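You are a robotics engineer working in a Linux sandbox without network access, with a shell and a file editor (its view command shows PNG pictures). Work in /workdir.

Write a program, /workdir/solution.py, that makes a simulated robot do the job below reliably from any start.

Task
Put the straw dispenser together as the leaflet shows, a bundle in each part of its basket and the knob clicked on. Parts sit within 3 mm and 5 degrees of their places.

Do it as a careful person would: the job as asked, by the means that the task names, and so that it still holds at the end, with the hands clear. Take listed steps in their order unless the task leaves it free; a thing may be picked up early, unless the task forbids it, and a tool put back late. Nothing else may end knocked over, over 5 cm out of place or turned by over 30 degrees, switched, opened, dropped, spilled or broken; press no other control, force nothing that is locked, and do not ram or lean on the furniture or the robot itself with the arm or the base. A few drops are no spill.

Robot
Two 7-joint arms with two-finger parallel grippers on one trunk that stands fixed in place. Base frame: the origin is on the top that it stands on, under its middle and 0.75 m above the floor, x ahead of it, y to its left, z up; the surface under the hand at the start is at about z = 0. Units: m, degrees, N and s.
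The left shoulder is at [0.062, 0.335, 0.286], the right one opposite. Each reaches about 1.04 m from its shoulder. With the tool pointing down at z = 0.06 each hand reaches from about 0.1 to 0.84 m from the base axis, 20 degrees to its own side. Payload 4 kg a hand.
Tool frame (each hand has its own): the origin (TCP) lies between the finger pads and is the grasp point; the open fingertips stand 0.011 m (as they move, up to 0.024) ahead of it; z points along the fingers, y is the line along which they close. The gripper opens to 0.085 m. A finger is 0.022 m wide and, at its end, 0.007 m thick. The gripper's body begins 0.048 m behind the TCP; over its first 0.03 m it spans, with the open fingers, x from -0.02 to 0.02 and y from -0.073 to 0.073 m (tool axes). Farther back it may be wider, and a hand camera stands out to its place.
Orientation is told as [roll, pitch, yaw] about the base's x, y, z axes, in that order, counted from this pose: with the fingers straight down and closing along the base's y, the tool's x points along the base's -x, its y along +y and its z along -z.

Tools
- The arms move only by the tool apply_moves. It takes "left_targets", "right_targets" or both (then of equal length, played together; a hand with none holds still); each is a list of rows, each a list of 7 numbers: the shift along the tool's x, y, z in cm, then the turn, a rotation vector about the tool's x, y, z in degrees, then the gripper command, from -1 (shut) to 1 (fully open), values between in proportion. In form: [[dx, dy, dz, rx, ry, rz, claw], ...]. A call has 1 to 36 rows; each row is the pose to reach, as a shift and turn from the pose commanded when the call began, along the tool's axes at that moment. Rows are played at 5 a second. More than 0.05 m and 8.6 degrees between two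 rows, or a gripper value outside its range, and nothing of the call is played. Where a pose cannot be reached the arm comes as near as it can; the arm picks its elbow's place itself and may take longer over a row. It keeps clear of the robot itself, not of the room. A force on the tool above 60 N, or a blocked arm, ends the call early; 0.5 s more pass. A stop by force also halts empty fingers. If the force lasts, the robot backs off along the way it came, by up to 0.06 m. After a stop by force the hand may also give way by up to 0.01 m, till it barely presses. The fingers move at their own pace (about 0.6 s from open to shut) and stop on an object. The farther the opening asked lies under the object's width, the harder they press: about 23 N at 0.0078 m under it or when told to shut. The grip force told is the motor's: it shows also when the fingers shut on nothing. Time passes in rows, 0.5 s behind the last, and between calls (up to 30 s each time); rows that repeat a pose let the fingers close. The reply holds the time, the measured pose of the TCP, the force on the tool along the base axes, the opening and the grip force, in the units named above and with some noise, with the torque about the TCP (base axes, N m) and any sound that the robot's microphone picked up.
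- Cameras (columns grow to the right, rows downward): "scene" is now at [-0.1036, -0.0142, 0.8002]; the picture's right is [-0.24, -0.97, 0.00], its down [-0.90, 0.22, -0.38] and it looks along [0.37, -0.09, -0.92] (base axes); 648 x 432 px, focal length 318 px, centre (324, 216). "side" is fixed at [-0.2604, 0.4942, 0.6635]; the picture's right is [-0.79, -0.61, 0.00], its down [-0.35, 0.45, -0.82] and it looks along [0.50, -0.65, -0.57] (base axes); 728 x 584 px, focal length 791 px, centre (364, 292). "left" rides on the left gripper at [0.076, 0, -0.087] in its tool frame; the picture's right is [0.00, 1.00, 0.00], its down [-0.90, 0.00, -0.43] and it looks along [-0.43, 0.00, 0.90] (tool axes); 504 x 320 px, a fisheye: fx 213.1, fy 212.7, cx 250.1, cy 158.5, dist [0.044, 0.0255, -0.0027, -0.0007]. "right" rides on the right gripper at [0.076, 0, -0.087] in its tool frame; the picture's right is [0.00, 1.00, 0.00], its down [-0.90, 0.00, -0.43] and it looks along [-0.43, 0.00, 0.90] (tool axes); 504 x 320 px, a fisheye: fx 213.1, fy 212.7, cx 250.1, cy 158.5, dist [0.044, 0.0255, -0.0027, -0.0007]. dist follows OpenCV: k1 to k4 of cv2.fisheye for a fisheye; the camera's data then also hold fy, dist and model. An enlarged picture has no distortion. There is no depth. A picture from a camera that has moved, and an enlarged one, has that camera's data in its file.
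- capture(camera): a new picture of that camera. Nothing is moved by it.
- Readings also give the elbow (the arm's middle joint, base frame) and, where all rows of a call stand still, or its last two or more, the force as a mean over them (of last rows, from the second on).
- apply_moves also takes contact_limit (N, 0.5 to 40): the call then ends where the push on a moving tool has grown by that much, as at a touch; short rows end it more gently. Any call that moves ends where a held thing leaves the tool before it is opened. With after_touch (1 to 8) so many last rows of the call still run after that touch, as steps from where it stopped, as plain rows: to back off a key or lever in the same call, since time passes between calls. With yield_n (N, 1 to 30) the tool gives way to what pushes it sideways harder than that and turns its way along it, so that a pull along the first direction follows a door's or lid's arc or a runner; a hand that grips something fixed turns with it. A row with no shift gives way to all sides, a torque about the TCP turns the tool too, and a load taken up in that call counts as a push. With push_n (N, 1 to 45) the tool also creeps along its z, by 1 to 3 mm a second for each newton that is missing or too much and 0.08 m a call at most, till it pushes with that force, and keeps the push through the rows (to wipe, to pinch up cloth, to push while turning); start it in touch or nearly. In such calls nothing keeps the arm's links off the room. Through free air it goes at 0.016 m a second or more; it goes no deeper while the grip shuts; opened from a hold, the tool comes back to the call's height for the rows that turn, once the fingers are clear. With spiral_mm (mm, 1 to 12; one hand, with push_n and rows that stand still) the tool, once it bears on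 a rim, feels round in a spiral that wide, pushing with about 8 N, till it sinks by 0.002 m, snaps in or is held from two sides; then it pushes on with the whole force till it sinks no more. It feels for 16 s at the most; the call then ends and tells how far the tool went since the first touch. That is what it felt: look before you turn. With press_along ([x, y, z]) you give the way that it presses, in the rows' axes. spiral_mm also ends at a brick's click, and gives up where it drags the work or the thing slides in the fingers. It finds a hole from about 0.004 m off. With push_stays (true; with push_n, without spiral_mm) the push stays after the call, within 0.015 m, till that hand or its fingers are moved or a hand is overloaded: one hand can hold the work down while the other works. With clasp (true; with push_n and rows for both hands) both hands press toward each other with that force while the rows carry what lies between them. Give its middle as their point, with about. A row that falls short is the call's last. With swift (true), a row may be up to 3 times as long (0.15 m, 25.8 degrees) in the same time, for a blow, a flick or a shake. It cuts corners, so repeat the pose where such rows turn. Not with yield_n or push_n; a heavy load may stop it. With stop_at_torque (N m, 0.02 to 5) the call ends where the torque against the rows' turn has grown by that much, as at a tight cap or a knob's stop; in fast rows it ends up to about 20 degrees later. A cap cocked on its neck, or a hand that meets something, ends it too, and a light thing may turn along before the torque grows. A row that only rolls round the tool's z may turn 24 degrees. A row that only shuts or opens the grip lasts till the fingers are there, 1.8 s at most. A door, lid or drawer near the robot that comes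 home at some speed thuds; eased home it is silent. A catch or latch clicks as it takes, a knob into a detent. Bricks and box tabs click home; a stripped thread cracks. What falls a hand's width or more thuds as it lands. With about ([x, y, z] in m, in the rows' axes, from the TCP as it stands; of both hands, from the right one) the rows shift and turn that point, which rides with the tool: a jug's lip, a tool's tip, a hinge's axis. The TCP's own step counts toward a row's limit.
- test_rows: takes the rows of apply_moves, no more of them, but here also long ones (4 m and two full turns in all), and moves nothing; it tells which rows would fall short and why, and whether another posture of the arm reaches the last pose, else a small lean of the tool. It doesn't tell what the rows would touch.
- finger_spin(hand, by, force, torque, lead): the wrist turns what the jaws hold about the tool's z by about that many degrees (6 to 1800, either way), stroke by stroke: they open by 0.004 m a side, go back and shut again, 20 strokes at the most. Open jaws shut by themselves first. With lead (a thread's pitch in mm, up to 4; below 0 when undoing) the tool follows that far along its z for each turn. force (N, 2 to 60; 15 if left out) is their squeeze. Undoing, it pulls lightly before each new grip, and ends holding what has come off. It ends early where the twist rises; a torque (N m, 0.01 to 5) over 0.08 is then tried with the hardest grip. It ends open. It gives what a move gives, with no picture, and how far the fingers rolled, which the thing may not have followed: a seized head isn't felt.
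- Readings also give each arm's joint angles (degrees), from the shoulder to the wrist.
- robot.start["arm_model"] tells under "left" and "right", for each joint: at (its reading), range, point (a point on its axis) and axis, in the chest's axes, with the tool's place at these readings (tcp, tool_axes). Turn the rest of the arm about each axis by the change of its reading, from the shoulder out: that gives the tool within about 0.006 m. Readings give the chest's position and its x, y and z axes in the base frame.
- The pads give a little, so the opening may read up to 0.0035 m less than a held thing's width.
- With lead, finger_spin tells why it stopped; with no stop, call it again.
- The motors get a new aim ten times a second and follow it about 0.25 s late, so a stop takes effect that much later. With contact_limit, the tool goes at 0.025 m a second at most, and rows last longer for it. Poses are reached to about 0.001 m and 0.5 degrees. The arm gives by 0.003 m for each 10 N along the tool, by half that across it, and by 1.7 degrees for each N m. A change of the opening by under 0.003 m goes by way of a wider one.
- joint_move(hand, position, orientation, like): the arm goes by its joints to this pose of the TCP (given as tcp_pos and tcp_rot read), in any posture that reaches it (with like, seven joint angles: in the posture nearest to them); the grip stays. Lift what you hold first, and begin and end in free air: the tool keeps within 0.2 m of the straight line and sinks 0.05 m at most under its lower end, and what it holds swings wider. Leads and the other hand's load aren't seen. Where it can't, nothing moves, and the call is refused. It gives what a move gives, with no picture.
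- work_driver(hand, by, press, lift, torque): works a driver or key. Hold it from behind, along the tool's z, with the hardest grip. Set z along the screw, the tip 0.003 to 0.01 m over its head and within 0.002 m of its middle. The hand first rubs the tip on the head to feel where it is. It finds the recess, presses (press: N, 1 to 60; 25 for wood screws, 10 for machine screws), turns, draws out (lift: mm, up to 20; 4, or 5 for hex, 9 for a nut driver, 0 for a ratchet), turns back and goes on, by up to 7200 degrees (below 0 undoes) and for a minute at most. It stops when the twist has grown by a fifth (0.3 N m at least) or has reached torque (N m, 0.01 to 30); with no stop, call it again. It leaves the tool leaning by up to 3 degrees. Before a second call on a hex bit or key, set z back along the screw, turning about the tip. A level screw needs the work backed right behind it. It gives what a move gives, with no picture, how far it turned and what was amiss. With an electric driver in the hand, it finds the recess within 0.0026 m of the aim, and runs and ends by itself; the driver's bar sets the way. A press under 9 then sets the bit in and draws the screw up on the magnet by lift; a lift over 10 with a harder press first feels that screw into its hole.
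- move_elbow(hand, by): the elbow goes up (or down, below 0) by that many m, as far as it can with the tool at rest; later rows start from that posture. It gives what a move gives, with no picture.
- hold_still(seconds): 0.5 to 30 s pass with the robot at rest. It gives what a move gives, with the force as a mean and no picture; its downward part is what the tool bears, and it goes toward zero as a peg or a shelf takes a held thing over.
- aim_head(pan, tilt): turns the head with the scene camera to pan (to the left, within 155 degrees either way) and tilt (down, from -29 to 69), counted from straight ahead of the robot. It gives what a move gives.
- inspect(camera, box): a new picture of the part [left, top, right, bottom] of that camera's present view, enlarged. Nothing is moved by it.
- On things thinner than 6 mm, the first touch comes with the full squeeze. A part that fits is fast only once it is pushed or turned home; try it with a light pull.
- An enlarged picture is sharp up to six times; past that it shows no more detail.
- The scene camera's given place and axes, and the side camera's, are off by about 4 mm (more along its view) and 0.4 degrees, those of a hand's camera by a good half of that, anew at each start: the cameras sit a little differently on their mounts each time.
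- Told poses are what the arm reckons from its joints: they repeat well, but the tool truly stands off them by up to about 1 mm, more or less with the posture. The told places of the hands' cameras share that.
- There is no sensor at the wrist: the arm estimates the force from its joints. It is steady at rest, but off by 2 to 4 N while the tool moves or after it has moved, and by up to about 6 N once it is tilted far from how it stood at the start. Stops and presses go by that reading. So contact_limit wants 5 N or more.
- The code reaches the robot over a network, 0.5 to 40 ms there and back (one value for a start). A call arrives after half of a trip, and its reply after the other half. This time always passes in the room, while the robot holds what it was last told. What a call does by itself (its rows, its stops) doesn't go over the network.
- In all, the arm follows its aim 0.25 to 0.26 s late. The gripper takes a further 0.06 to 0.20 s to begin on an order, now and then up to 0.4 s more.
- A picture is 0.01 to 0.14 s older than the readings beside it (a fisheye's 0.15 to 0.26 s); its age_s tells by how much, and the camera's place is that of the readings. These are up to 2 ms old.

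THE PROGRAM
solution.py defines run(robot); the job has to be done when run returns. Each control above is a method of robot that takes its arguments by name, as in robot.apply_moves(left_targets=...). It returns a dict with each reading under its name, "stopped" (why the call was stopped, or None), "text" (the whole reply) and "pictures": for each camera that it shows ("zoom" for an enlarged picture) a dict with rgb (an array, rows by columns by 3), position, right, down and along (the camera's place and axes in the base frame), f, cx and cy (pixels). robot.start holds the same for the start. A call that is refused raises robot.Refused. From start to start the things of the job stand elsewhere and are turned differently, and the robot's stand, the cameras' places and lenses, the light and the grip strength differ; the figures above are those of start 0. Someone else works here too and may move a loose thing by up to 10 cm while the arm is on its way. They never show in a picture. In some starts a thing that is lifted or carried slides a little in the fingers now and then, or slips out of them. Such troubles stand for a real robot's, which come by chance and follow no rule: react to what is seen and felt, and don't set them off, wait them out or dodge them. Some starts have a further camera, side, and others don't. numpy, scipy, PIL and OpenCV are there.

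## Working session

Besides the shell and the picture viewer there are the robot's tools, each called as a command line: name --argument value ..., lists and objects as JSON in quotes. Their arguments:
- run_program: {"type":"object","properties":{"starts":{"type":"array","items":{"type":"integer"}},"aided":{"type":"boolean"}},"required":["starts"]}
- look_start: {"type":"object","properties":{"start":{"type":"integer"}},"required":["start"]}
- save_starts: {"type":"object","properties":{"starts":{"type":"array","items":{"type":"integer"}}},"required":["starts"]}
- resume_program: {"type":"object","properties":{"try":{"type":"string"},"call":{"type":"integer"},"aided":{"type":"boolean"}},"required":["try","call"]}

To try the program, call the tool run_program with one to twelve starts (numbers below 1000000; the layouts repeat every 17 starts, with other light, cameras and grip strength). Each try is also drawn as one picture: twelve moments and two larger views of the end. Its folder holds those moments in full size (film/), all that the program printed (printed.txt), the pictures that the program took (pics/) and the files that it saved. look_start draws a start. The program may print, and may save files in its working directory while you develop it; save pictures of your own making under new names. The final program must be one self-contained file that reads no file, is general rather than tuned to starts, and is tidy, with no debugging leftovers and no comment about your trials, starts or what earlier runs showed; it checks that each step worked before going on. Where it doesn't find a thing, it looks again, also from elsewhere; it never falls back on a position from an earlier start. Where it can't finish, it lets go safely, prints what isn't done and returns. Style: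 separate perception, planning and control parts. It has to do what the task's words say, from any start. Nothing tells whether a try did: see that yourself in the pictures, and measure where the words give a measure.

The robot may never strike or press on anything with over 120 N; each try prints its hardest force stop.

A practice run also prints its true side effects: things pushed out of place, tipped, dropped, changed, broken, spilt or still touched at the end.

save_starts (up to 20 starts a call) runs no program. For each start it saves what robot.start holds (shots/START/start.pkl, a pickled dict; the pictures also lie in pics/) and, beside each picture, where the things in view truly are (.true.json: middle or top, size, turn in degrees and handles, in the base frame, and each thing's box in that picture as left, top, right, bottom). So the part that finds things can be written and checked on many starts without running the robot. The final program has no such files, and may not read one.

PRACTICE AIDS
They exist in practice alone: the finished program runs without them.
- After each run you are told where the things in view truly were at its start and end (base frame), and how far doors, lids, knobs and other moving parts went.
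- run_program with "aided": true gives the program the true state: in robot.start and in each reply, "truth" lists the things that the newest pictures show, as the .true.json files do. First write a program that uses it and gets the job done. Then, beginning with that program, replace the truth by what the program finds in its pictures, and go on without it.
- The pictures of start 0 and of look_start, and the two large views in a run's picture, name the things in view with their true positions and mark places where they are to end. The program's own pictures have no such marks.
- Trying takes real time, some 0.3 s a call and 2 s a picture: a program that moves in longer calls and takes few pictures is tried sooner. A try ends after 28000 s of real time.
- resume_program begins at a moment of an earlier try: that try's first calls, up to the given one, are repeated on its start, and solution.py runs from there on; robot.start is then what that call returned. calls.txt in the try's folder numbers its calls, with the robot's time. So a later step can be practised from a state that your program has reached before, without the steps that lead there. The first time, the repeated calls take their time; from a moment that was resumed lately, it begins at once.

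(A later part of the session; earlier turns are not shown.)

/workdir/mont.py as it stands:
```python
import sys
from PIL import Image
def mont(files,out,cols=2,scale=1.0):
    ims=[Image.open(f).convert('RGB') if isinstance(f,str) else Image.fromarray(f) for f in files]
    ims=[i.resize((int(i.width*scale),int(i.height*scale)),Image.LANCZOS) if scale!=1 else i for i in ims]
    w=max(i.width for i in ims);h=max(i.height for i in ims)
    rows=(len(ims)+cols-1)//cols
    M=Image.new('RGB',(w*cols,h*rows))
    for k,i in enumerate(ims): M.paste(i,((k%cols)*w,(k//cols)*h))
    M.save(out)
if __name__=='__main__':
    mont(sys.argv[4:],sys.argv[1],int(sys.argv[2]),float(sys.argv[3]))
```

View /workdir/tmp/a.png

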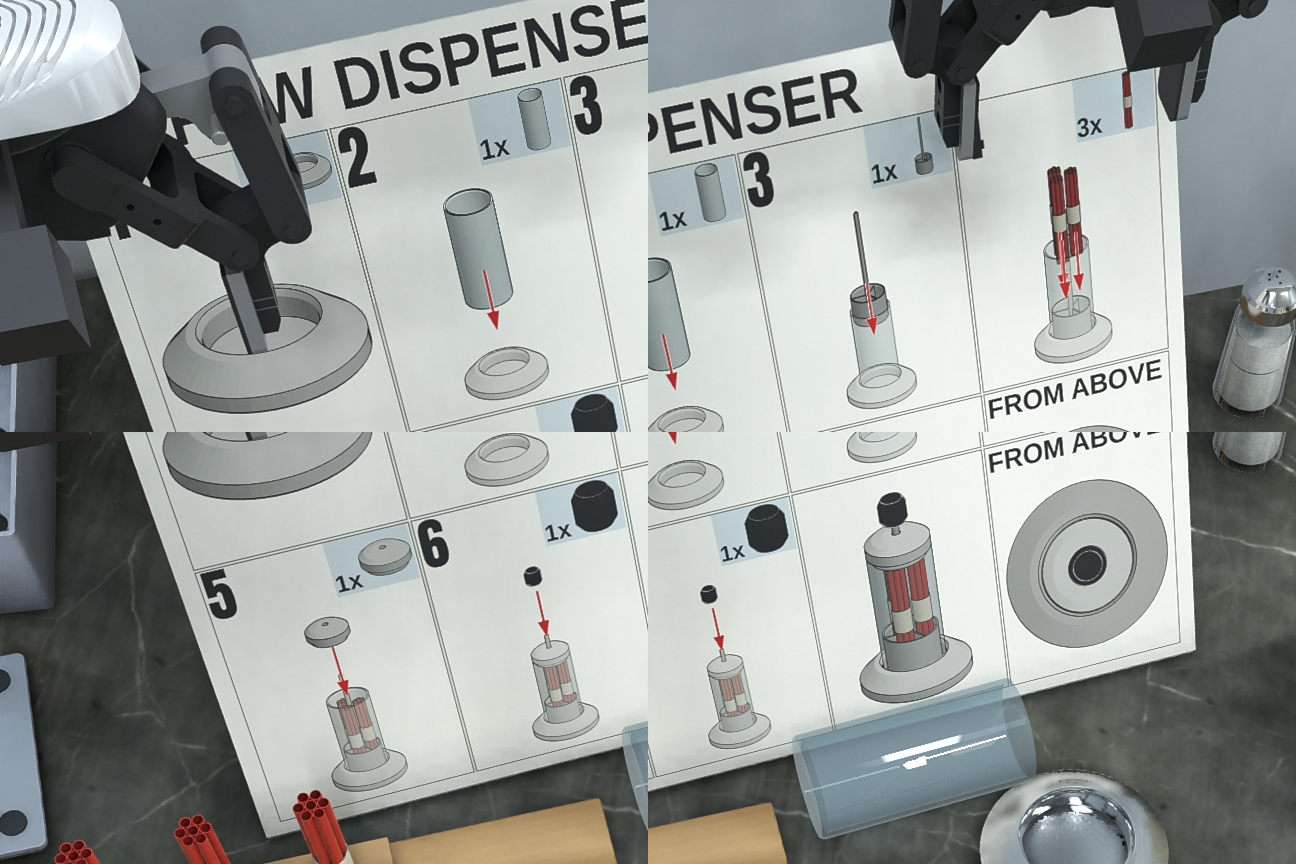

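View /workdir/tmp/b.png

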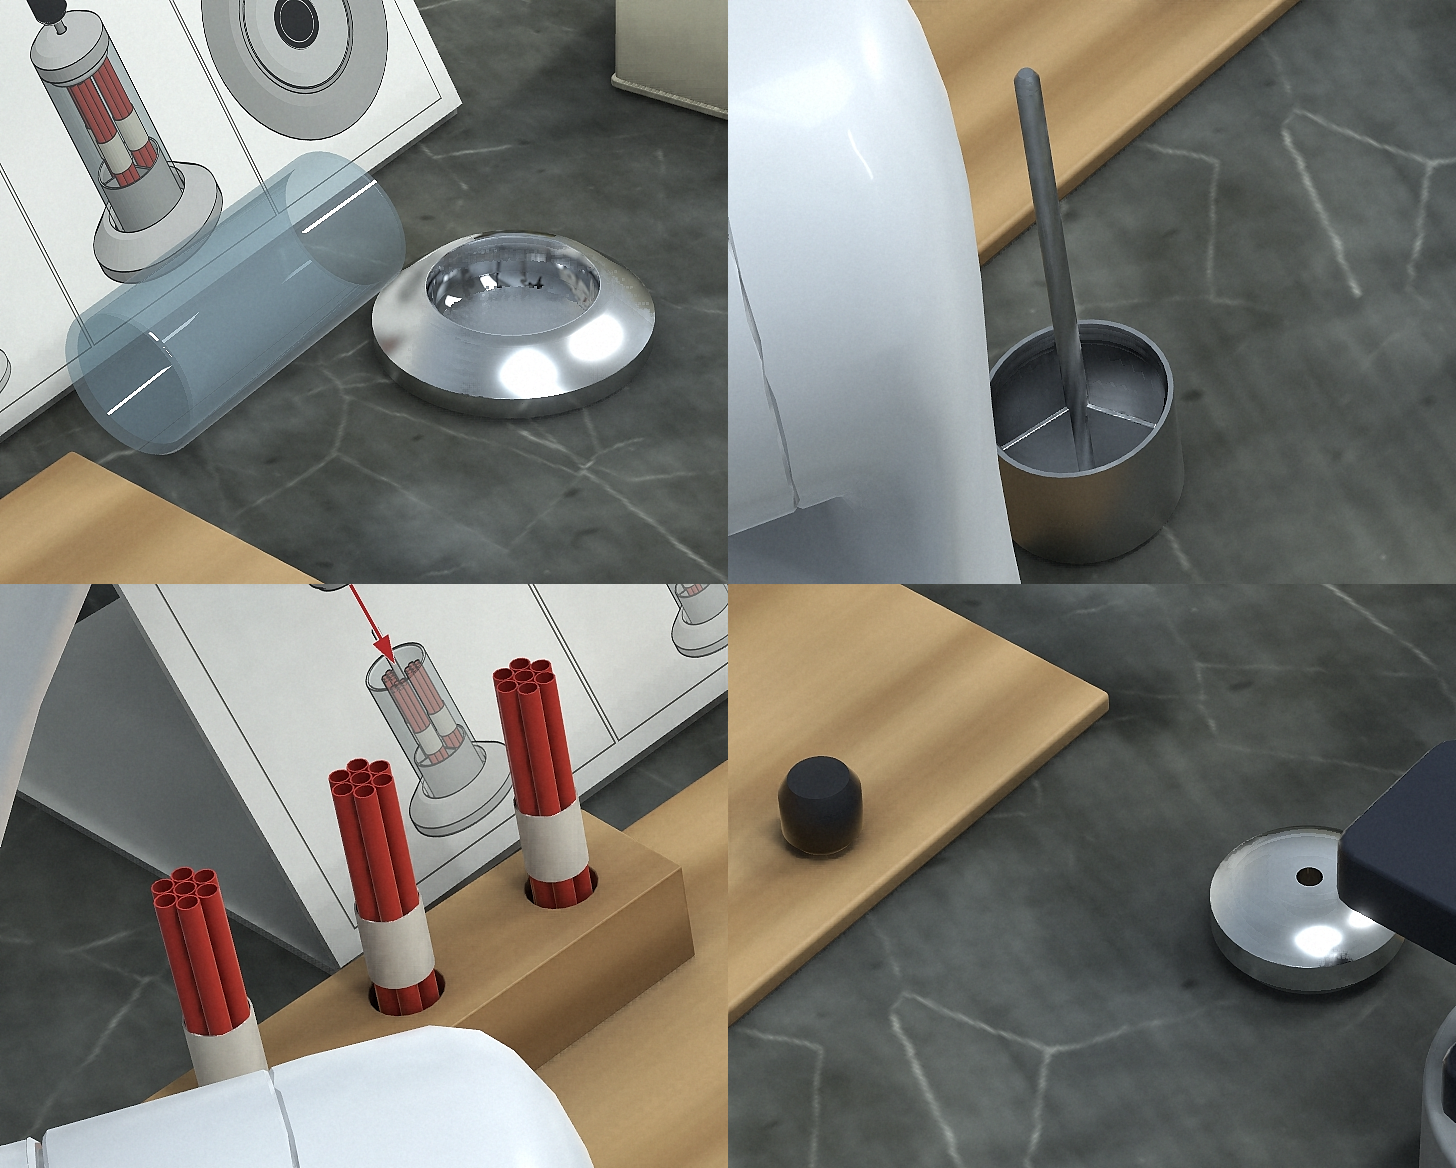

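```bash
cd /workdir; python3 - <<'E'
import json,glob,pickle
for s in range(17):
    T={}
    for f in glob.glob(f'shots/{s}/pics/*.true.json'):
        for t in json.load(open(f))['things']:
            T[(t['name'],tuple(t['centre']))]=t
    st=pickle.load(open(f'shots/{s}/start.pkl','rb'))
    print('---',s,st['head pan, tilt'],st['left_tcp_pos'],st['right_tcp_pos'],st['chest position'],list(st['pictures']), st['pictures']['scene']['position'], st['pictures']['scene']['f'])
    for k in sorted(T):
        t=T[k]
        if 'napkin' in t['name'] and t['name']!='full napkin box': continue
        if 'shaker' in t['name']: continue
        print('  ',t['name'],t['centre'],t.get('size'),t.get('yaw'),t.get('tilt'))
E
python3 mont.py tmp/a.png 3 0.9 $(for s in 0 1 2 3 4 5 6 7 8; do echo shots/$s/pics/000_scene.png; done);python3 mont.py tmp/b.png 3 0.9 $(for s in 9 10 11 12 13 14 15 16; do echo shots/$s/pics/000_scene.png; done)
```

```text
--- 0 [-14.1, 67.4] [0.3681, 0.077, 0.3366] [0.4885, -0.2374, 0.2934] [0.0001, 0.0, 0.2859] ['scene', 'right', 'left', 'side'] [-0.1036 -0.0142  0.8002] 318.3
   clear straw jar [0.389, -0.147, 0.028] [0.056, 0.056, 0.118] -176.0 90
   dispenser foot [0.325, -0.219, 0.011] [0.1, 0.1, 0.022] -103.0 0
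   domed lid [0.121, -0.032, 0.011] [0.056, 0.056, 0.022] 64.0 0
   full napkin box [0.35, -0.44, 0.035] [0.116, 0.116, 0.06] -82.0 180
   lift basket [0.149, 0.186, 0.076] [0.049, 0.049, 0.152] 108.0 0
   lift knob [0.252, 0.029, 0.02] [0.024, 0.024, 0.024] -2.0 0
   straw board [0.31, 0.065, 0.02] [0.27, 0.17, 0.04] -90.0 0
   straw bundle [0.358, 0.061, 0.059] [0.017, 0.017, 0.102] -90.0 0
   straw bundle [0.358, 0.113, 0.059] [0.017, 0.017, 0.102] -90.0 0
   straw bundle [0.358, 0.165, 0.059] [0.017, 0.017, 0.102] -90.0 0
   straw dispenser leaflet [0.52, -0.108, 0.133] [0.42, 0.193, 0.265] -87.0 0
--- 1 [-17.5, 64.5] [0.4507, 0.0902, 0.2615] [0.3618, -0.2841, 0.3309] [0.0, -0.0001, 0.2856] ['scene', 'right', 'left', 'side'] [-0.1011 -0.0185  0.8032] 309.2
   clear straw jar [0.245, 0.013, 0.067] [0.056, 0.056, 0.118] -99.0 0
   dispenser foot [0.302, -0.241, 0.011] [0.1, 0.1, 0.022] 129.0 0
   domed lid [0.108, 0.146, 0.011] [0.056, 0.056, 0.022] -166.0 0
   full napkin box [0.35, -0.44, 0.035] [0.116, 0.116, 0.06] -82.0 180
   lift basket [0.238, -0.107, 0.076] [0.049, 0.049, 0.152] 49.0 0
   lift knob [0.447, 0.155, 0.012] [0.024, 0.024, 0.024] -149.0 0
   straw board [0.31, 0.065, 0.02] [0.27, 0.17, 0.04] -90.0 0
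   straw bundle [0.358, 0.061, 0.059] [0.017, 0.017, 0.102] -90.0 0
   straw bundle [0.358, 0.113, 0.059] [0.017, 0.017, 0.102] -90.0 0
   straw bundle [0.358, 0.165, 0.059] [0.017, 0.017, 0.102] -90.0 0
   straw dispenser leaflet [0.521, -0.13, 0.133] [0.42, 0.193, 0.265] -91.0 0
--- 2 [18.0, 67.1] [0.4562, 0.295, 0.2825] [0.5348, -0.0934, 0.2663] [-0.0, 0.0, 0.2858] ['scene', 'right', 'left', 'side'] [-0.1044  0.018   0.8005] 322.6
   clear straw jar [0.359, -0.061, 0.059] [0.056, 0.056, 0.118] 48.0 0
   dispenser foot [0.192, -0.181, 0.011] [0.1, 0.1, 0.022] -33.0 0
   domed lid [0.077, 0.21, 0.011] [0.056, 0.056, 0.022] 134.0 0
   full napkin box [0.35, -0.34, 0.035] [0.116, 0.116, 0.06] -82.0 180
   lift basket [0.267, 0.118, 0.084] [0.049, 0.049, 0.152] 31.0 0
   lift knob [0.327, 0.343, 0.012] [0.024, 0.024, 0.024] -144.0 0
   straw board [0.31, 0.165, 0.02] [0.27, 0.17, 0.04] -90.0 0
   straw bundle [0.358, 0.161, 0.059] [0.017, 0.017, 0.102] -90.0 0
   straw bundle [0.358, 0.213, 0.059] [0.017, 0.017, 0.102] -90.0 0
   straw bundle [0.358, 0.265, 0.059] [0.017, 0.017, 0.102] -90.0 0
   straw dispenser leaflet [0.577, 0.007, 0.133] [0.42, 0.193, 0.265] -100.0 0
--- 3 [14.0, 64.6] [0.4542, 0.2991, 0.3104] [0.4499, -0.0935, 0.3091] [-0.0001, -0.0001, 0.2857] ['scene', 'right', 'left', 'side'] [-0.1001  0.015   0.8031] 268.9
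   clear straw jar [0.286, 0.369, 0.059] [0.056, 0.056, 0.118] 18.0 0
   dispenser foot [0.36, -0.186, 0.011] [0.1, 0.1, 0.022] 122.0 0
   domed lid [0.089, 0.051, 0.011] [0.056, 0.056, 0.022] -93.0 0
   full napkin box [0.35, -0.34, 0.035] [0.116, 0.116, 0.06] -82.0 180
   lift basket [0.159, 0.271, 0.076] [0.049, 0.049, 0.152] 97.0 0
   lift knob [0.435, 0.052, 0.012] [0.024, 0.024, 0.024] 98.0 90
   straw board [0.329, 0.161, 0.02] [0.27, 0.17, 0.04] -90.0 0
   straw bundle [0.377, 0.157, 0.059] [0.017, 0.017, 0.102] -90.0 0
   straw bundle [0.378, 0.209, 0.059] [0.017, 0.017, 0.102] -90.0 0
   straw bundle [0.378, 0.261, 0.059] [0.017, 0.017, 0.102] -90.0 0
   straw dispenser leaflet [0.555, 0.021, 0.133] [0.42, 0.193, 0.265] -90.0 0
--- 4 [25.7, 61.7] [0.4055, 0.2166, 0.2829] [0.3731, -0.0466, 0.3399] [-0.0001, -0.0, 0.2858] ['scene', 'right', 'left', 'side'] [-0.1012  0.0284  0.8063] 277.3
   clear straw jar [0.39, -0.114, 0.059] [0.056, 0.056, 0.118] 91.0 0
   dispenser foot [0.276, -0.185, 0.011] [0.1, 0.1, 0.022] 168.0 0
   domed lid [0.164, 0.317, 0.011] [0.056, 0.056, 0.022] -169.0 0
   full napkin box [0.35, -0.34, 0.035] [0.116, 0.116, 0.06] -82.0 180
   lift basket [0.296, 0.126, 0.084] [0.049, 0.049, 0.152] -146.0 0
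   lift knob [0.225, 0.217, 0.02] [0.024, 0.024, 0.024] 28.0 0
   straw board [0.31, 0.141, 0.02] [0.27, 0.17, 0.04] -90.0 0
   straw bundle [0.357, 0.242, 0.059] [0.017, 0.017, 0.102] -90.0 0
   straw bundle [0.358, 0.138, 0.059] [0.017, 0.017, 0.102] -90.0 0
   straw bundle [0.358, 0.19, 0.059] [0.017, 0.017, 0.102] -90.0 0
   straw dispenser leaflet [0.55, 0.0, 0.133] [0.42, 0.193, 0.265] -90.0 0
--- 5 [1.3, 63.9] [0.4407, 0.1302, 0.2591] [0.4863, -0.2429, 0.3219] [-0.0, -0.0, 0.2858] ['scene', 'right', 'left', 'side'] [-0.0975  0.0014  0.8038] 260.6
   clear straw jar [0.229, 0.353, 0.059] [0.056, 0.056, 0.118] -127.0 0
   dispenser foot [0.261, -0.241, 0.011] [0.1, 0.1, 0.022] -179.0 0
   domed lid [0.404, 0.249, 0.011] [0.056, 0.056, 0.022] 104.0 0
   full napkin box [0.3, -0.39, 0.035] [0.116, 0.116, 0.06] -82.0 180
   lift basket [0.301, -0.101, 0.076] [0.049, 0.049, 0.152] -170.0 0
   lift knob [0.179, -0.053, 0.012] [0.024, 0.024, 0.024] -82.0 0
   straw board [0.26, 0.115, 0.02] [0.27, 0.17, 0.04] -90.0 0
   straw bundle [0.308, 0.111, 0.059] [0.017, 0.017, 0.102] -90.0 0
   straw bundle [0.308, 0.163, 0.059] [0.017, 0.017, 0.102] -90.0 0
   straw bundle [0.308, 0.215, 0.059] [0.017, 0.017, 0.102] -90.0 0
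   straw dispenser leaflet [0.491, -0.044, 0.133] [0.42, 0.193, 0.265] -91.0 0
--- 6 [36.2, 68.8] [0.4435, 0.1224, 0.2884] [0.4751, -0.264, 0.3053] [-0.0001, -0.0001, 0.2859] ['scene', 'right', 'left', 'side'] [-0.1145  0.0333  0.7988] 245.1
   clear straw jar [0.195, 0.025, 0.067] [0.056, 0.056, 0.118] 178.0 0
   dispenser foot [0.183, -0.117, 0.011] [0.1, 0.1, 0.022] 5.0 0
   domed lid [0.025, 0.147, 0.011] [0.056, 0.056, 0.022] 140.0 0
   full napkin box [0.2, -0.39, 0.035] [0.116, 0.116, 0.06] -82.0 180
   lift basket [-0.001, -0.101, 0.076] [0.049, 0.049, 0.152] 90.0 0
   lift knob [0.134, 0.235, 0.02] [0.024, 0.024, 0.024] -106.0 0
   straw board [0.174, 0.102, 0.02] [0.27, 0.17, 0.04] -90.0 0
   straw bundle [0.222, 0.098, 0.059] [0.017, 0.017, 0.102] -90.0 0
   straw bundle [0.222, 0.15, 0.059] [0.017, 0.017, 0.102] -90.0 0
   straw bundle [0.222, 0.202, 0.059] [0.017, 0.017, 0.102] -90.0 0
   straw dispenser leaflet [0.386, -0.069, 0.133] [0.42, 0.193, 0.265] -89.0 0
--- 7 [-2.9, 60.7] [0.448, 0.1021, 0.2588] [0.4888, -0.2377, 0.3143] [-0.0001, -0.0, 0.2858] ['scene', 'right', 'left', 'side'] [-0.0936 -0.0034  0.8075] 312.4
   clear straw jar [0.301, 0.287, 0.063] [0.056, 0.056, 0.118] -7.0 9
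   dispenser foot [0.29, -0.215, 0.011] [0.1, 0.1, 0.022] -160.0 0
   domed lid [0.214, 0.196, 0.019] [0.056, 0.056, 0.022] 7.0 0
   full napkin box [0.3, -0.39, 0.035] [0.116, 0.116, 0.06] -82.0 180
   lift basket [0.291, -0.093, 0.076] [0.049, 0.049, 0.152] 0.0 0
   lift knob [0.365, 0.197, 0.012] [0.024, 0.024, 0.024] 90.0 90
   straw board [0.25, 0.125, 0.02] [0.27, 0.17, 0.04] -95.0 0
   straw bundle [0.298, 0.117, 0.059] [0.017, 0.017, 0.102] -95.0 0
   straw bundle [0.302, 0.168, 0.059] [0.017, 0.017, 0.102] -95.0 0
   straw bundle [0.307, 0.22, 0.059] [0.017, 0.017, 0.102] -95.0 0
   straw dispenser leaflet [0.502, -0.024, 0.133] [0.42, 0.193, 0.265] -90.0 0
--- 8 [7.7, 65.7] [0.4975, 0.3632, 0.2668] [0.5359, -0.0906, 0.291] [0.0001, 0.0001, 0.2857] ['scene', 'right', 'left', 'side'] [-0.1003  0.0082  0.8019] 278.8
   clear straw jar [0.267, -0.07, 0.059] [0.056, 0.056, 0.118] -155.0 0
   dispenser foot [0.268, -0.188, 0.011] [0.1, 0.1, 0.022] -93.0 0
   domed lid [0.237, 0.266, 0.019] [0.056, 0.056, 0.022] 155.0 0
   full napkin box [0.35, -0.34, 0.035] [0.116, 0.116, 0.06] -82.0 180
   lift basket [0.134, 0.1, 0.076] [0.049, 0.049, 0.152] 56.0 0
   lift knob [0.184, -0.096, 0.012] [0.024, 0.024, 0.024] -133.0 0
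   straw board [0.31, 0.165, 0.02] [0.27, 0.17, 0.04] -90.0 0
   straw bundle [0.358, 0.161, 0.059] [0.017, 0.017, 0.102] -90.0 0
   straw bundle [0.358, 0.213, 0.059] [0.017, 0.017, 0.102] -90.0 0
   straw bundle [0.358, 0.265, 0.059] [0.017, 0.017, 0.102] -90.0 0
   straw dispenser leaflet [0.534, -0.006, 0.133] [0.42, 0.193, 0.265] -86.0 0
--- 9 [16.6, 61.5] [0.3891, 0.2455, 0.3495] [0.4484, -0.1006, 0.3225] [0.0, 0.0002, 0.2858] ['scene', 'right', 'left', 'side'] [-0.0972  0.0188  0.8066] 253.7
   clear straw jar [0.282, 0.242, 0.067] [0.056, 0.056, 0.118] 44.0 0
   dispenser foot [0.308, -0.122, 0.011] [0.1, 0.1, 0.022] 92.0 0
   domed lid [0.356, -0.019, 0.011] [0.056, 0.056, 0.022] -2.0 0
   full napkin box [0.35, -0.34, 0.035] [0.116, 0.116, 0.06] -82.0 180
   lift basket [0.337, 0.353, 0.076] [0.049, 0.049, 0.152] -109.0 0
   lift knob [0.214, -0.121, 0.012] [0.024, 0.024, 0.024] 157.0 0
   straw board [0.31, 0.165, 0.02] [0.27, 0.17, 0.04] -90.0 0
   straw bundle [0.358, 0.161, 0.059] [0.017, 0.017, 0.102] -90.0 0
   straw bundle [0.358, 0.213, 0.059] [0.017, 0.017, 0.102] -90.0 0
   straw bundle [0.358, 0.265, 0.059] [0.017, 0.017, 0.102] -90.0 0
   straw dispenser leaflet [0.532, 0.029, 0.133] [0.42, 0.193, 0.265] -86.0 0
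--- 10 [3.6, 63.5] [0.4919, 0.2309, 0.308] [0.5, -0.2124, 0.2737] [0.0002, 0.0001, 0.2856] ['scene', 'right', 'left', 'side'] [-0.0971  0.004   0.8044] 268.3
   clear straw jar [0.323, -0.221, 0.059] [0.056, 0.056, 0.118] 17.0 0
   dispenser foot [0.233, -0.095, 0.011] [0.1, 0.1, 0.022] 150.0 0
   domed lid [0.352, -0.041, 0.011] [0.056, 0.056, 0.022] -171.0 0
   full napkin box [0.35, -0.34, 0.035] [0.116, 0.116, 0.06] -82.0 180
   lift basket [0.288, 0.046, 0.084] [0.049, 0.049, 0.152] -79.0 0
   lift knob [0.325, 0.342, 0.012] [0.024, 0.024, 0.024] 159.0 0
   straw bundle [0.358, 0.161, 0.059] [0.017, 0.017, 0.102] -90.0 0
   straw bundle [0.358, 0.213, 0.059] [0.017, 0.017, 0.102] -90.0 0
   straw bundle [0.358, 0.265, 0.059] [0.017, 0.017, 0.102] -90.0 0
   straw dispenser leaflet [0.521, -0.029, 0.133] [0.42, 0.193, 0.265] -91.0 0
--- 11 [-6.2, 68.8] [0.5431, -0.0032, 0.3085] [0.368, -0.5603, 0.3497] [0.0, 0.0, 0.2859] ['scene', 'right', 'left', 'side'] [-0.1039 -0.0061  0.7989] 322.9
   clear straw jar [0.075, 0.108, 0.059] [0.056, 0.056, 0.118] 114.0 0
   dispenser foot [0.207, -0.29, 0.011] [0.1, 0.1, 0.022] -174.0 0
   domed lid [0.328, -0.129, 0.011] [0.056, 0.056, 0.022] -57.0 0
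   full napkin box [0.3, -0.44, 0.035] [0.116, 0.116, 0.06] -82.0 180
   lift basket [0.099, -0.157, 0.076] [0.049, 0.049, 0.152] 83.0 0
   lift knob [0.246, 0.057, 0.02] [0.024, 0.024, 0.024] -23.0 0
   sponge [0.51, -0.61, 0.016] None None None
   spray bottle [0.54, -0.76, 0.135] [0.111, 0.058, 0.27] 110.0 0
   spray bottle trigger [0.552, -0.795, 0.225] None None None
   straw bundle [0.308, 0.061, 0.059] [0.017, 0.017, 0.102] -90.0 0
   straw bundle [0.308, 0.113, 0.059] [0.017, 0.017, 0.102] -90.0 0
   straw bundle [0.308, 0.165, 0.059] [0.017, 0.017, 0.102] -90.0 0
   straw dispenser leaflet [0.5, -0.1, 0.133] [0.42, 0.193, 0.265] -90.0 0
--- 12 [-7.2, 68.8] [0.4618, 0.2857, 0.26] [0.4484, -0.1036, 0.2897] [0.0, -0.0, 0.2858] ['scene', 'right', 'left', 'side'] [-0.1041 -0.0071  0.7989] 301.4
   clear straw jar [0.334, -0.091, 0.059] [0.056, 0.056, 0.118] -25.0 0
   dispenser foot [0.207, -0.071, 0.011] [0.1, 0.1, 0.022] 176.0 0
   domed lid [0.373, 0.042, 0.019] [0.056, 0.056, 0.022] 6.0 0
   full napkin box [0.35, -0.34, 0.035] [0.116, 0.116, 0.06] -82.0 180
   lift basket [0.071, 0.086, 0.076] [0.049, 0.049, 0.152] -128.0 0
   lift knob [0.205, 0.058, 0.013] [0.024, 0.024, 0.024] 26.0 120
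   straw board [0.324, 0.164, 0.02] [0.27, 0.17, 0.04] -93.0 0
   straw bundle [0.371, 0.158, 0.059] [0.017, 0.017, 0.102] -93.0 0
   straw bundle [0.374, 0.21, 0.059] [0.017, 0.017, 0.102] -93.0 0
   straw bundle [0.376, 0.262, 0.059] [0.017, 0.017, 0.102] -93.0 0
   straw dispenser leaflet [0.541, 0.033, 0.133] [0.42, 0.193, 0.265] -88.0 0
--- 13 [20.5, 63.4] [0.476, 0.2622, 0.3365] [0.4976, -0.2175, 0.2954] [-0.0002, 0.0, 0.2857] ['scene', 'right', 'left', 'side'] [-0.1007  0.0222  0.8045] 296.6
   clear straw jar [0.199, -0.111, 0.059] [0.056, 0.056, 0.118] 101.0 0
   dispenser foot [0.376, -0.207, 0.011] [0.1, 0.1, 0.022] 179.0 0
   domed lid [0.242, 0.197, 0.019] [0.056, 0.056, 0.022] -130.0 0
   full napkin box [0.35, -0.34, 0.035] [0.116, 0.116, 0.06] -82.0 180
   lift basket [0.171, 0.084, 0.076] [0.049, 0.049, 0.152] -165.0 0
   lift knob [0.231, 0.293, 0.02] [0.024, 0.024, 0.024] 125.0 0
   straw bundle [0.358, 0.161, 0.059] [0.017, 0.017, 0.102] -90.0 0
   straw bundle [0.358, 0.213, 0.059] [0.017, 0.017, 0.102] -90.0 0
   straw bundle [0.358, 0.265, 0.059] [0.017, 0.017, 0.102] -90.0 0
   straw dispenser leaflet [0.572, 0.028, 0.133] [0.42, 0.193, 0.265] -95.0 0
--- 14 [16.8, 52.4] [0.5002, 0.2109, 0.2975] [0.4394, -0.1364, 0.2875] [0.0001, -0.0, 0.2858] ['scene', 'right', 'left', 'side'] [-0.0878  0.0218  0.8178] 262.8
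   clear straw jar [0.349, 0.004, 0.063] [0.056, 0.056, 0.118] 64.0 11
   dispenser foot [0.318, -0.154, 0.011] [0.1, 0.1, 0.022] 131.0 0
   domed lid [0.247, -0.027, 0.011] [0.056, 0.056, 0.022] 49.0 0
   full napkin box [0.35, -0.34, 0.035] [0.116, 0.116, 0.06] -82.0 180
   lift basket [0.174, 0.214, 0.076] [0.049, 0.049, 0.152] 70.0 0
   lift knob [0.267, 0.047, 0.02] [0.024, 0.024, 0.024] -99.0 0
   straw board [0.31, 0.165, 0.02] [0.27, 0.17, 0.04] -90.0 0
   straw bundle [0.358, 0.161, 0.059] [0.017, 0.017, 0.102] -90.0 0
   straw bundle [0.358, 0.213, 0.059] [0.017, 0.017, 0.102] -90.0 0
   straw bundle [0.358, 0.265, 0.059] [0.017, 0.017, 0.102] -90.0 0
   straw dispenser leaflet [0.569, 0.033, 0.133] [0.42, 0.193, 0.265] -96.0 0
--- 15 [7.6, 68.8] [0.3679, 0.0777, 0.3286] [0.4708, -0.2721, 0.3124] [0.0, 0.0001, 0.2856] ['scene', 'right', 'left', 'side'] [-0.1042  0.0074  0.7988] 265.2
   clear straw jar [0.159, -0.119, 0.059] [0.056, 0.056, 0.118] -3.0 0
   dispenser foot [0.241, -0.272, 0.011] [0.1, 0.1, 0.022] 142.0 0
   domed lid [0.19, -0.029, 0.019] [0.056, 0.056, 0.022] 119.0 0
   full napkin box [0.3, -0.44, 0.035] [0.116, 0.116, 0.06] -82.0 180
   lift basket [0.306, 0.228, 0.079] [0.049, 0.049, 0.152] -91.0 12
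   lift knob [0.335, -0.138, 0.012] [0.024, 0.024, 0.024] 145.0 0
   straw board [0.243, 0.068, 0.02] [0.27, 0.17, 0.04] -95.0 0
   straw bundle [0.29, 0.06, 0.059] [0.017, 0.017, 0.102] -95.0 0
   straw bundle [0.295, 0.111, 0.059] [0.017, 0.017, 0.102] -95.0 0
   straw bundle [0.3, 0.163, 0.059] [0.017, 0.017, 0.102] -95.0 0
   straw dispenser leaflet [0.513, -0.101, 0.133] [0.42, 0.193, 0.265] -93.0 0
--- 16 [10.8, 65.6] [0.4497, 0.3063, 0.2789] [0.4489, -0.102, 0.2622] [0.0, -0.0001, 0.2858] ['scene', 'right', 'left', 'side'] [-0.1006  0.0113  0.8021] 277.0
   clear straw jar [0.111, 0.036, 0.059] [0.056, 0.056, 0.118] 8.0 0
   dispenser foot [0.235, -0.086, 0.011] [0.1, 0.1, 0.022] 36.0 0
   domed lid [0.389, -0.075, 0.011] [0.056, 0.056, 0.022] -34.0 0
   full napkin box [0.35, -0.34, 0.035] [0.116, 0.116, 0.06] -82.0 180
   lift basket [0.128, 0.219, 0.076] [0.049, 0.049, 0.152] -63.0 0
   lift knob [0.193, 0.293, 0.012] [0.024, 0.024, 0.024] 134.0 0
   straw board [0.31, 0.165, 0.02] [0.27, 0.17, 0.04] -90.0 0
   straw bundle [0.358, 0.161, 0.059] [0.017, 0.017, 0.102] -90.0 0
   straw bundle [0.358, 0.213, 0.059] [0.017, 0.017, 0.102] -90.0 0
   straw bundle [0.358, 0.265, 0.059] [0.017, 0.017, 0.102] -90.0 0
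   straw dispenser leaflet [0.551, -0.01, 0.133] [0.42, 0.193, 0.265] -89.0 0
```

View /workdir/tmp/a.png

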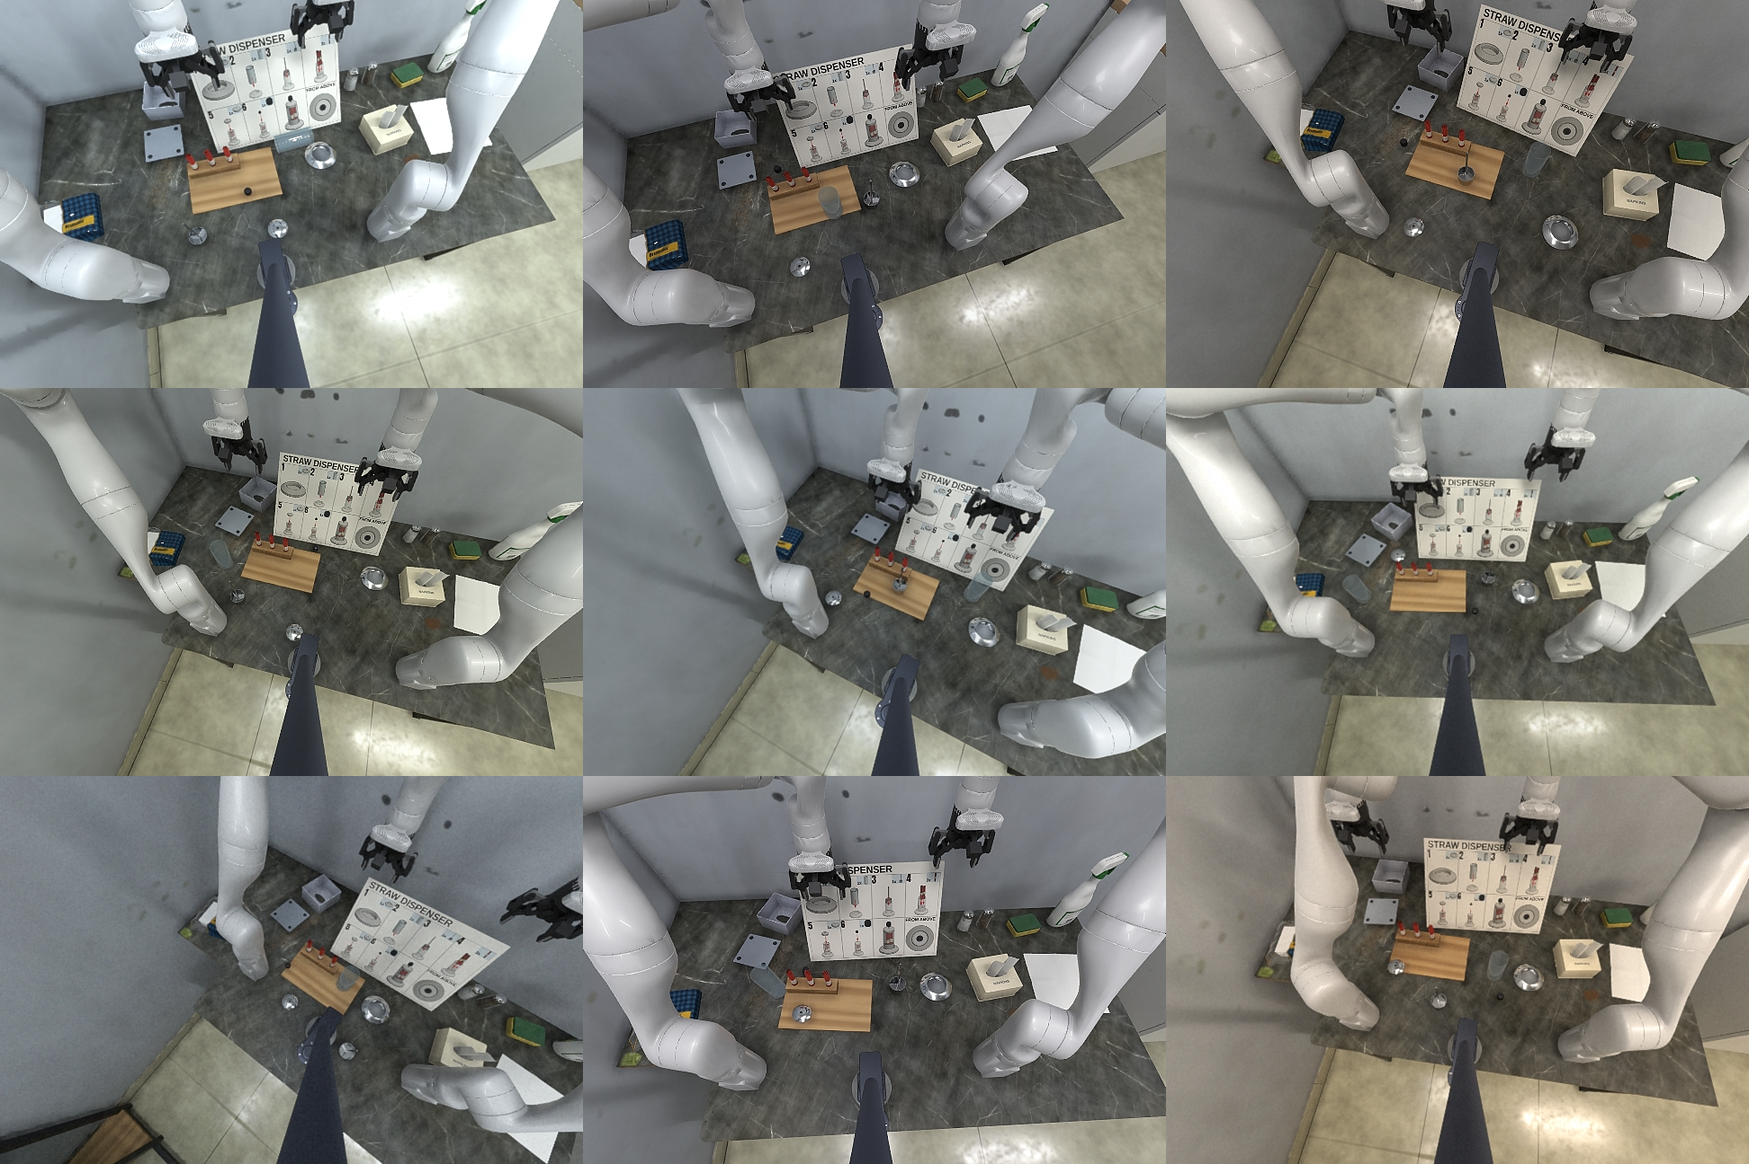

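View /workdir/tmp/b.png

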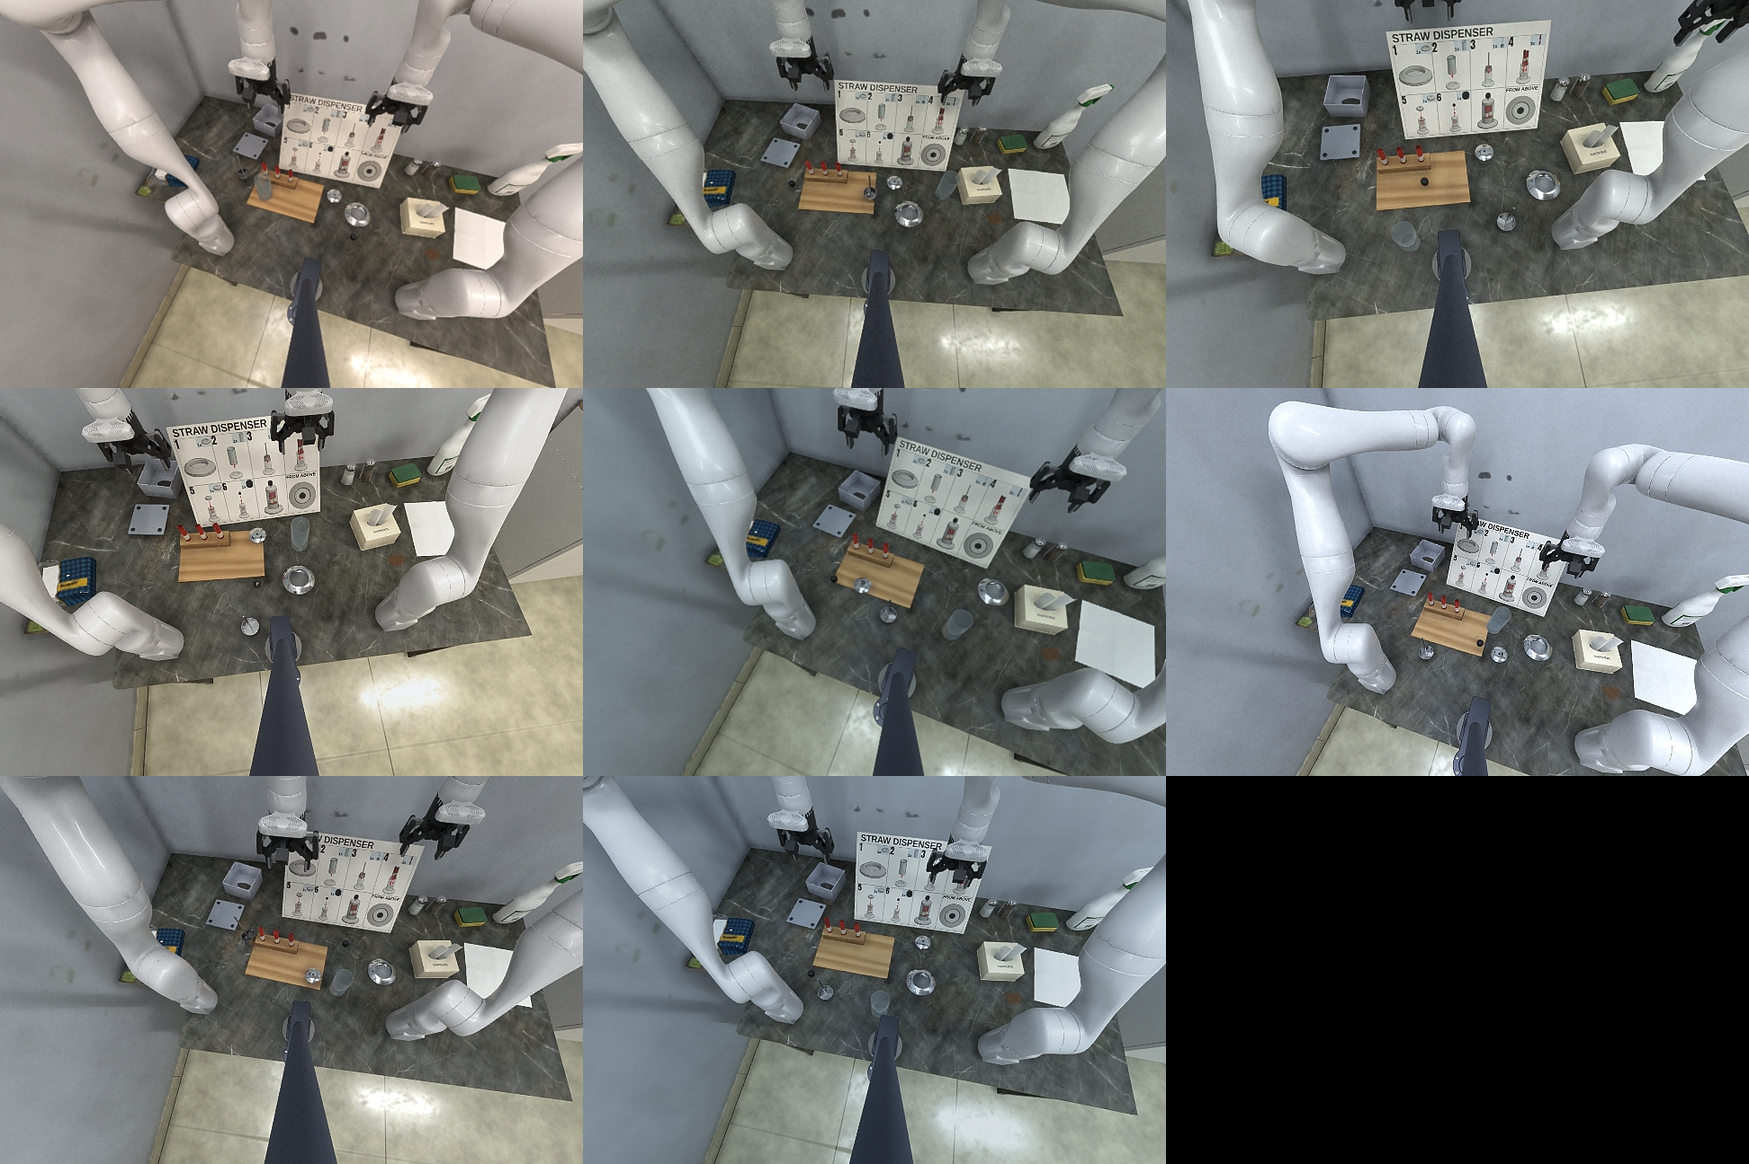

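save_starts --starts '[17,18,20,24,29,31,32,34,1000,1001,1002,1003,1004,1005,1006,1007,50000,50001,999998,999999]'

```text
shots/17: start.pkl, pics/000_scene.true.json, pics/000_right.true.json, pics/000_left.true.json, pics/000_side.true.json
shots/18: start.pkl, pics/000_scene.true.json, pics/000_right.true.json, pics/000_left.true.json, pics/000_side.true.json
shots/20: start.pkl, pics/000_scene.true.json, pics/000_right.true.json, pics/000_left.true.json, pics/000_side.true.json
shots/24: start.pkl, pics/000_scene.true.json, pics/000_right.true.json, pics/000_left.true.json, pics/000_side.true.json
shots/29: start.pkl, pics/000_scene.true.json, pics/000_right.true.json, pics/000_left.true.json, pics/000_side.true.json
shots/31: start.pkl, pics/000_scene.true.json, pics/000_right.true.json, pics/000_left.true.json, pics/000_side.true.json
shots/32: start.pkl, pics/000_scene.true.json, pics/000_right.true.json, pics/000_left.true.json, pics/000_side.true.json
shots/34: start.pkl, pics/000_scene.true.json, pics/000_right.true.json, pics/000_left.true.json, pics/000_side.true.json
shots/1000: start.pkl, pics/000_scene.true.json, pics/000_right.true.json, pics/000_left.true.json, pics/000_side.true.json
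shots/1001: start.pkl, pics/000_scene.true.json, pics/000_right.true.json, pics/000_left.true.json, pics/000_side.true.json
shots/1002: start.pkl, pics/000_scene.true.json, pics/000_right.true.json, pics/000_left.true.json, pics/000_side.true.json
shots/1003: start.pkl, pics/000_scene.true.json, pics/000_right.true.json, pics/000_left.true.json, pics/000_side.true.json
shots/1004: start.pkl, pics/000_scene.true.json, pics/000_right.true.json, pics/000_left.true.json, pics/000_side.true.json
shots/1005: start.pkl, pics/000_scene.true.json, pics/000_right.true.json, pics/000_left.true.json, pics/000_side.true.json
shots/1006: start.pkl, pics/000_scene.true.json, pics/000_right.true.json, pics/000_left.true.json, pics/000_side.true.json
shots/1007: start.pkl, pics/000_scene.true.json, pics/000_right.true.json, pics/000_left.true.json, pics/000_side.true.json
shots/50000: start.pkl, pics/000_scene.true.json, pics/000_right.true.json, pics/000_left.true.json, pics/000_side.true.json
shots/50001: start.pkl, pics/000_scene.true.json, pics/000_right.true.json, pics/000_left.true.json, pics/000_side.true.json
shots/999998: start.pkl, pics/000_scene.true.json, pics/000_right.true.json, pics/000_left.true.json, pics/000_side.true.json
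shots/999999: start.pkl, pics/000_scene.true.json, pics/000_right.true.json, pics/000_left.true.json, pics/000_side.true.json
```

```bash
cd /workdir; python3 - <<'E'
import json,glob,pickle,os
for s in sorted(int(d) for d in os.listdir('shots')):
    if s<17 and s not in (0,3,7,12): continue
    T={}
    for f in glob.glob(f'shots/{s}/pics/*.true.json'):
        for t in json.load(open(f))['things']:
            T[t['name']]=t
    st=pickle.load(open(f'shots/{s}/start.pkl','rb'))
    print(s,s%17,'side' in st['pictures'],st['pictures']['left']['f'],st['pictures']['left']['rgb'].shape,[ (T[n]['centre'][:2],T[n]['tilt']) for n in ('clear straw jar','dispenser foot','lift knob') if n in T], T['clear straw jar']['size'])
E
```

```text
0 0 True 213.1 (320, 504, 3) [([0.389, -0.147], 90), ([0.325, -0.219], 0), ([0.252, 0.029], 0)] [0.056, 0.056, 0.118]
3 3 True 213.1 (320, 504, 3) [([0.286, 0.369], 0), ([0.36, -0.186], 0), ([0.435, 0.052], 90)] [0.056, 0.056, 0.118]
7 7 True 213.1 (320, 504, 3) [([0.301, 0.287], 9), ([0.29, -0.215], 0), ([0.365, 0.197], 90)] [0.056, 0.056, 0.118]
12 12 True 213.1 (320, 504, 3) [([0.334, -0.091], 0), ([0.207, -0.071], 0), ([0.205, 0.058], 120)] [0.056, 0.056, 0.118]
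17 0 True 213.1 (320, 504, 3) [([0.389, -0.147], 90), ([0.325, -0.219], 0), ([0.252, 0.029], 0)] [0.056, 0.056, 0.118]
18 1 True 213.1 (320, 504, 3) [([0.245, 0.013], 0), ([0.302, -0.241], 0), ([0.447, 0.155], 0)] [0.056, 0.056, 0.118]
20 3 True 213.1 (320, 504, 3) [([0.286, 0.369], 0), ([0.36, -0.186], 0), ([0.435, 0.052], 90)] [0.056, 0.056, 0.118]
24 7 True 213.1 (320, 504, 3) [([0.301, 0.287], 9), ([0.29, -0.215], 0), ([0.365, 0.197], 90)] [0.056, 0.056, 0.118]
29 12 True 213.1 (320, 504, 3) [([0.334, -0.091], 0), ([0.207, -0.071], 0), ([0.205, 0.058], 120)] [0.056, 0.056, 0.118]
31 14 True 213.1 (320, 504, 3) [([0.349, 0.004], 11), ([0.318, -0.154], 0), ([0.267, 0.047], 0)] [0.056, 0.056, 0.118]
32 15 True 213.1 (320, 504, 3) [([0.159, -0.119], 0), ([0.241, -0.272], 0), ([0.335, -0.138], 0)] [0.056, 0.056, 0.118]
34 0 True 213.1 (320, 504, 3) [([0.389, -0.147], 90), ([0.325, -0.219], 0), ([0.252, 0.029], 0)] [0.056, 0.056, 0.118]
1000 14 True 213.1 (320, 504, 3) [([0.349, 0.004], 11), ([0.318, -0.154], 0), ([0.267, 0.047], 0)] [0.056, 0.056, 0.118]
1001 15 True 213.1 (320, 504, 3) [([0.159, -0.119], 0), ([0.241, -0.272], 0), ([0.335, -0.138], 0)] [0.056, 0.056, 0.118]
1002 16 True 213.1 (320, 504, 3) [([0.111, 0.036], 0), ([0.235, -0.086], 0), ([0.193, 0.293], 0)] [0.056, 0.056, 0.118]
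1003 0 True 213.1 (320, 504, 3) [([0.389, -0.147], 90), ([0.325, -0.219], 0), ([0.252, 0.029], 0)] [0.056, 0.056, 0.118]
1004 1 True 213.1 (320, 504, 3) [([0.245, 0.013], 0), ([0.302, -0.241], 0), ([0.447, 0.155], 0)] [0.056, 0.056, 0.118]
1005 2 True 213.1 (320, 504, 3) [([0.359, -0.061], 0), ([0.192, -0.181], 0), ([0.327, 0.343], 0)] [0.056, 0.056, 0.118]
1006 3 True 213.1 (320, 504, 3) [([0.285, 0.369], 0), ([0.36, -0.186], 0), ([0.435, 0.052], 90)] [0.056, 0.056, 0.118]
1007 4 True 213.1 (320, 504, 3) [([0.39, -0.114], 0), ([0.276, -0.185], 0), ([0.225, 0.217], 0)] [0.056, 0.056, 0.118]
50000 3 True 213.1 (320, 504, 3) [([0.286, 0.369], 0), ([0.36, -0.186], 0), ([0.435, 0.052], 90)] [0.056, 0.056, 0.118]
50001 4 True 213.1 (320, 504, 3) [([0.39, -0.114], 0), ([0.276, -0.185], 0), ([0.225, 0.217], 0)] [0.056, 0.056, 0.118]
999998 7 True 213.1 (320, 504, 3) [([0.301, 0.287], 9), ([0.29, -0.215], 0), ([0.365, 0.197], 90)] [0.056, 0.056, 0.118]
999999 8 True 213.1 (320, 504, 3) [([0.267, -0.07], 0), ([0.268, -0.188], 0), ([0.184, -0.096], 0)] [0.056, 0.056, 0.118]
```

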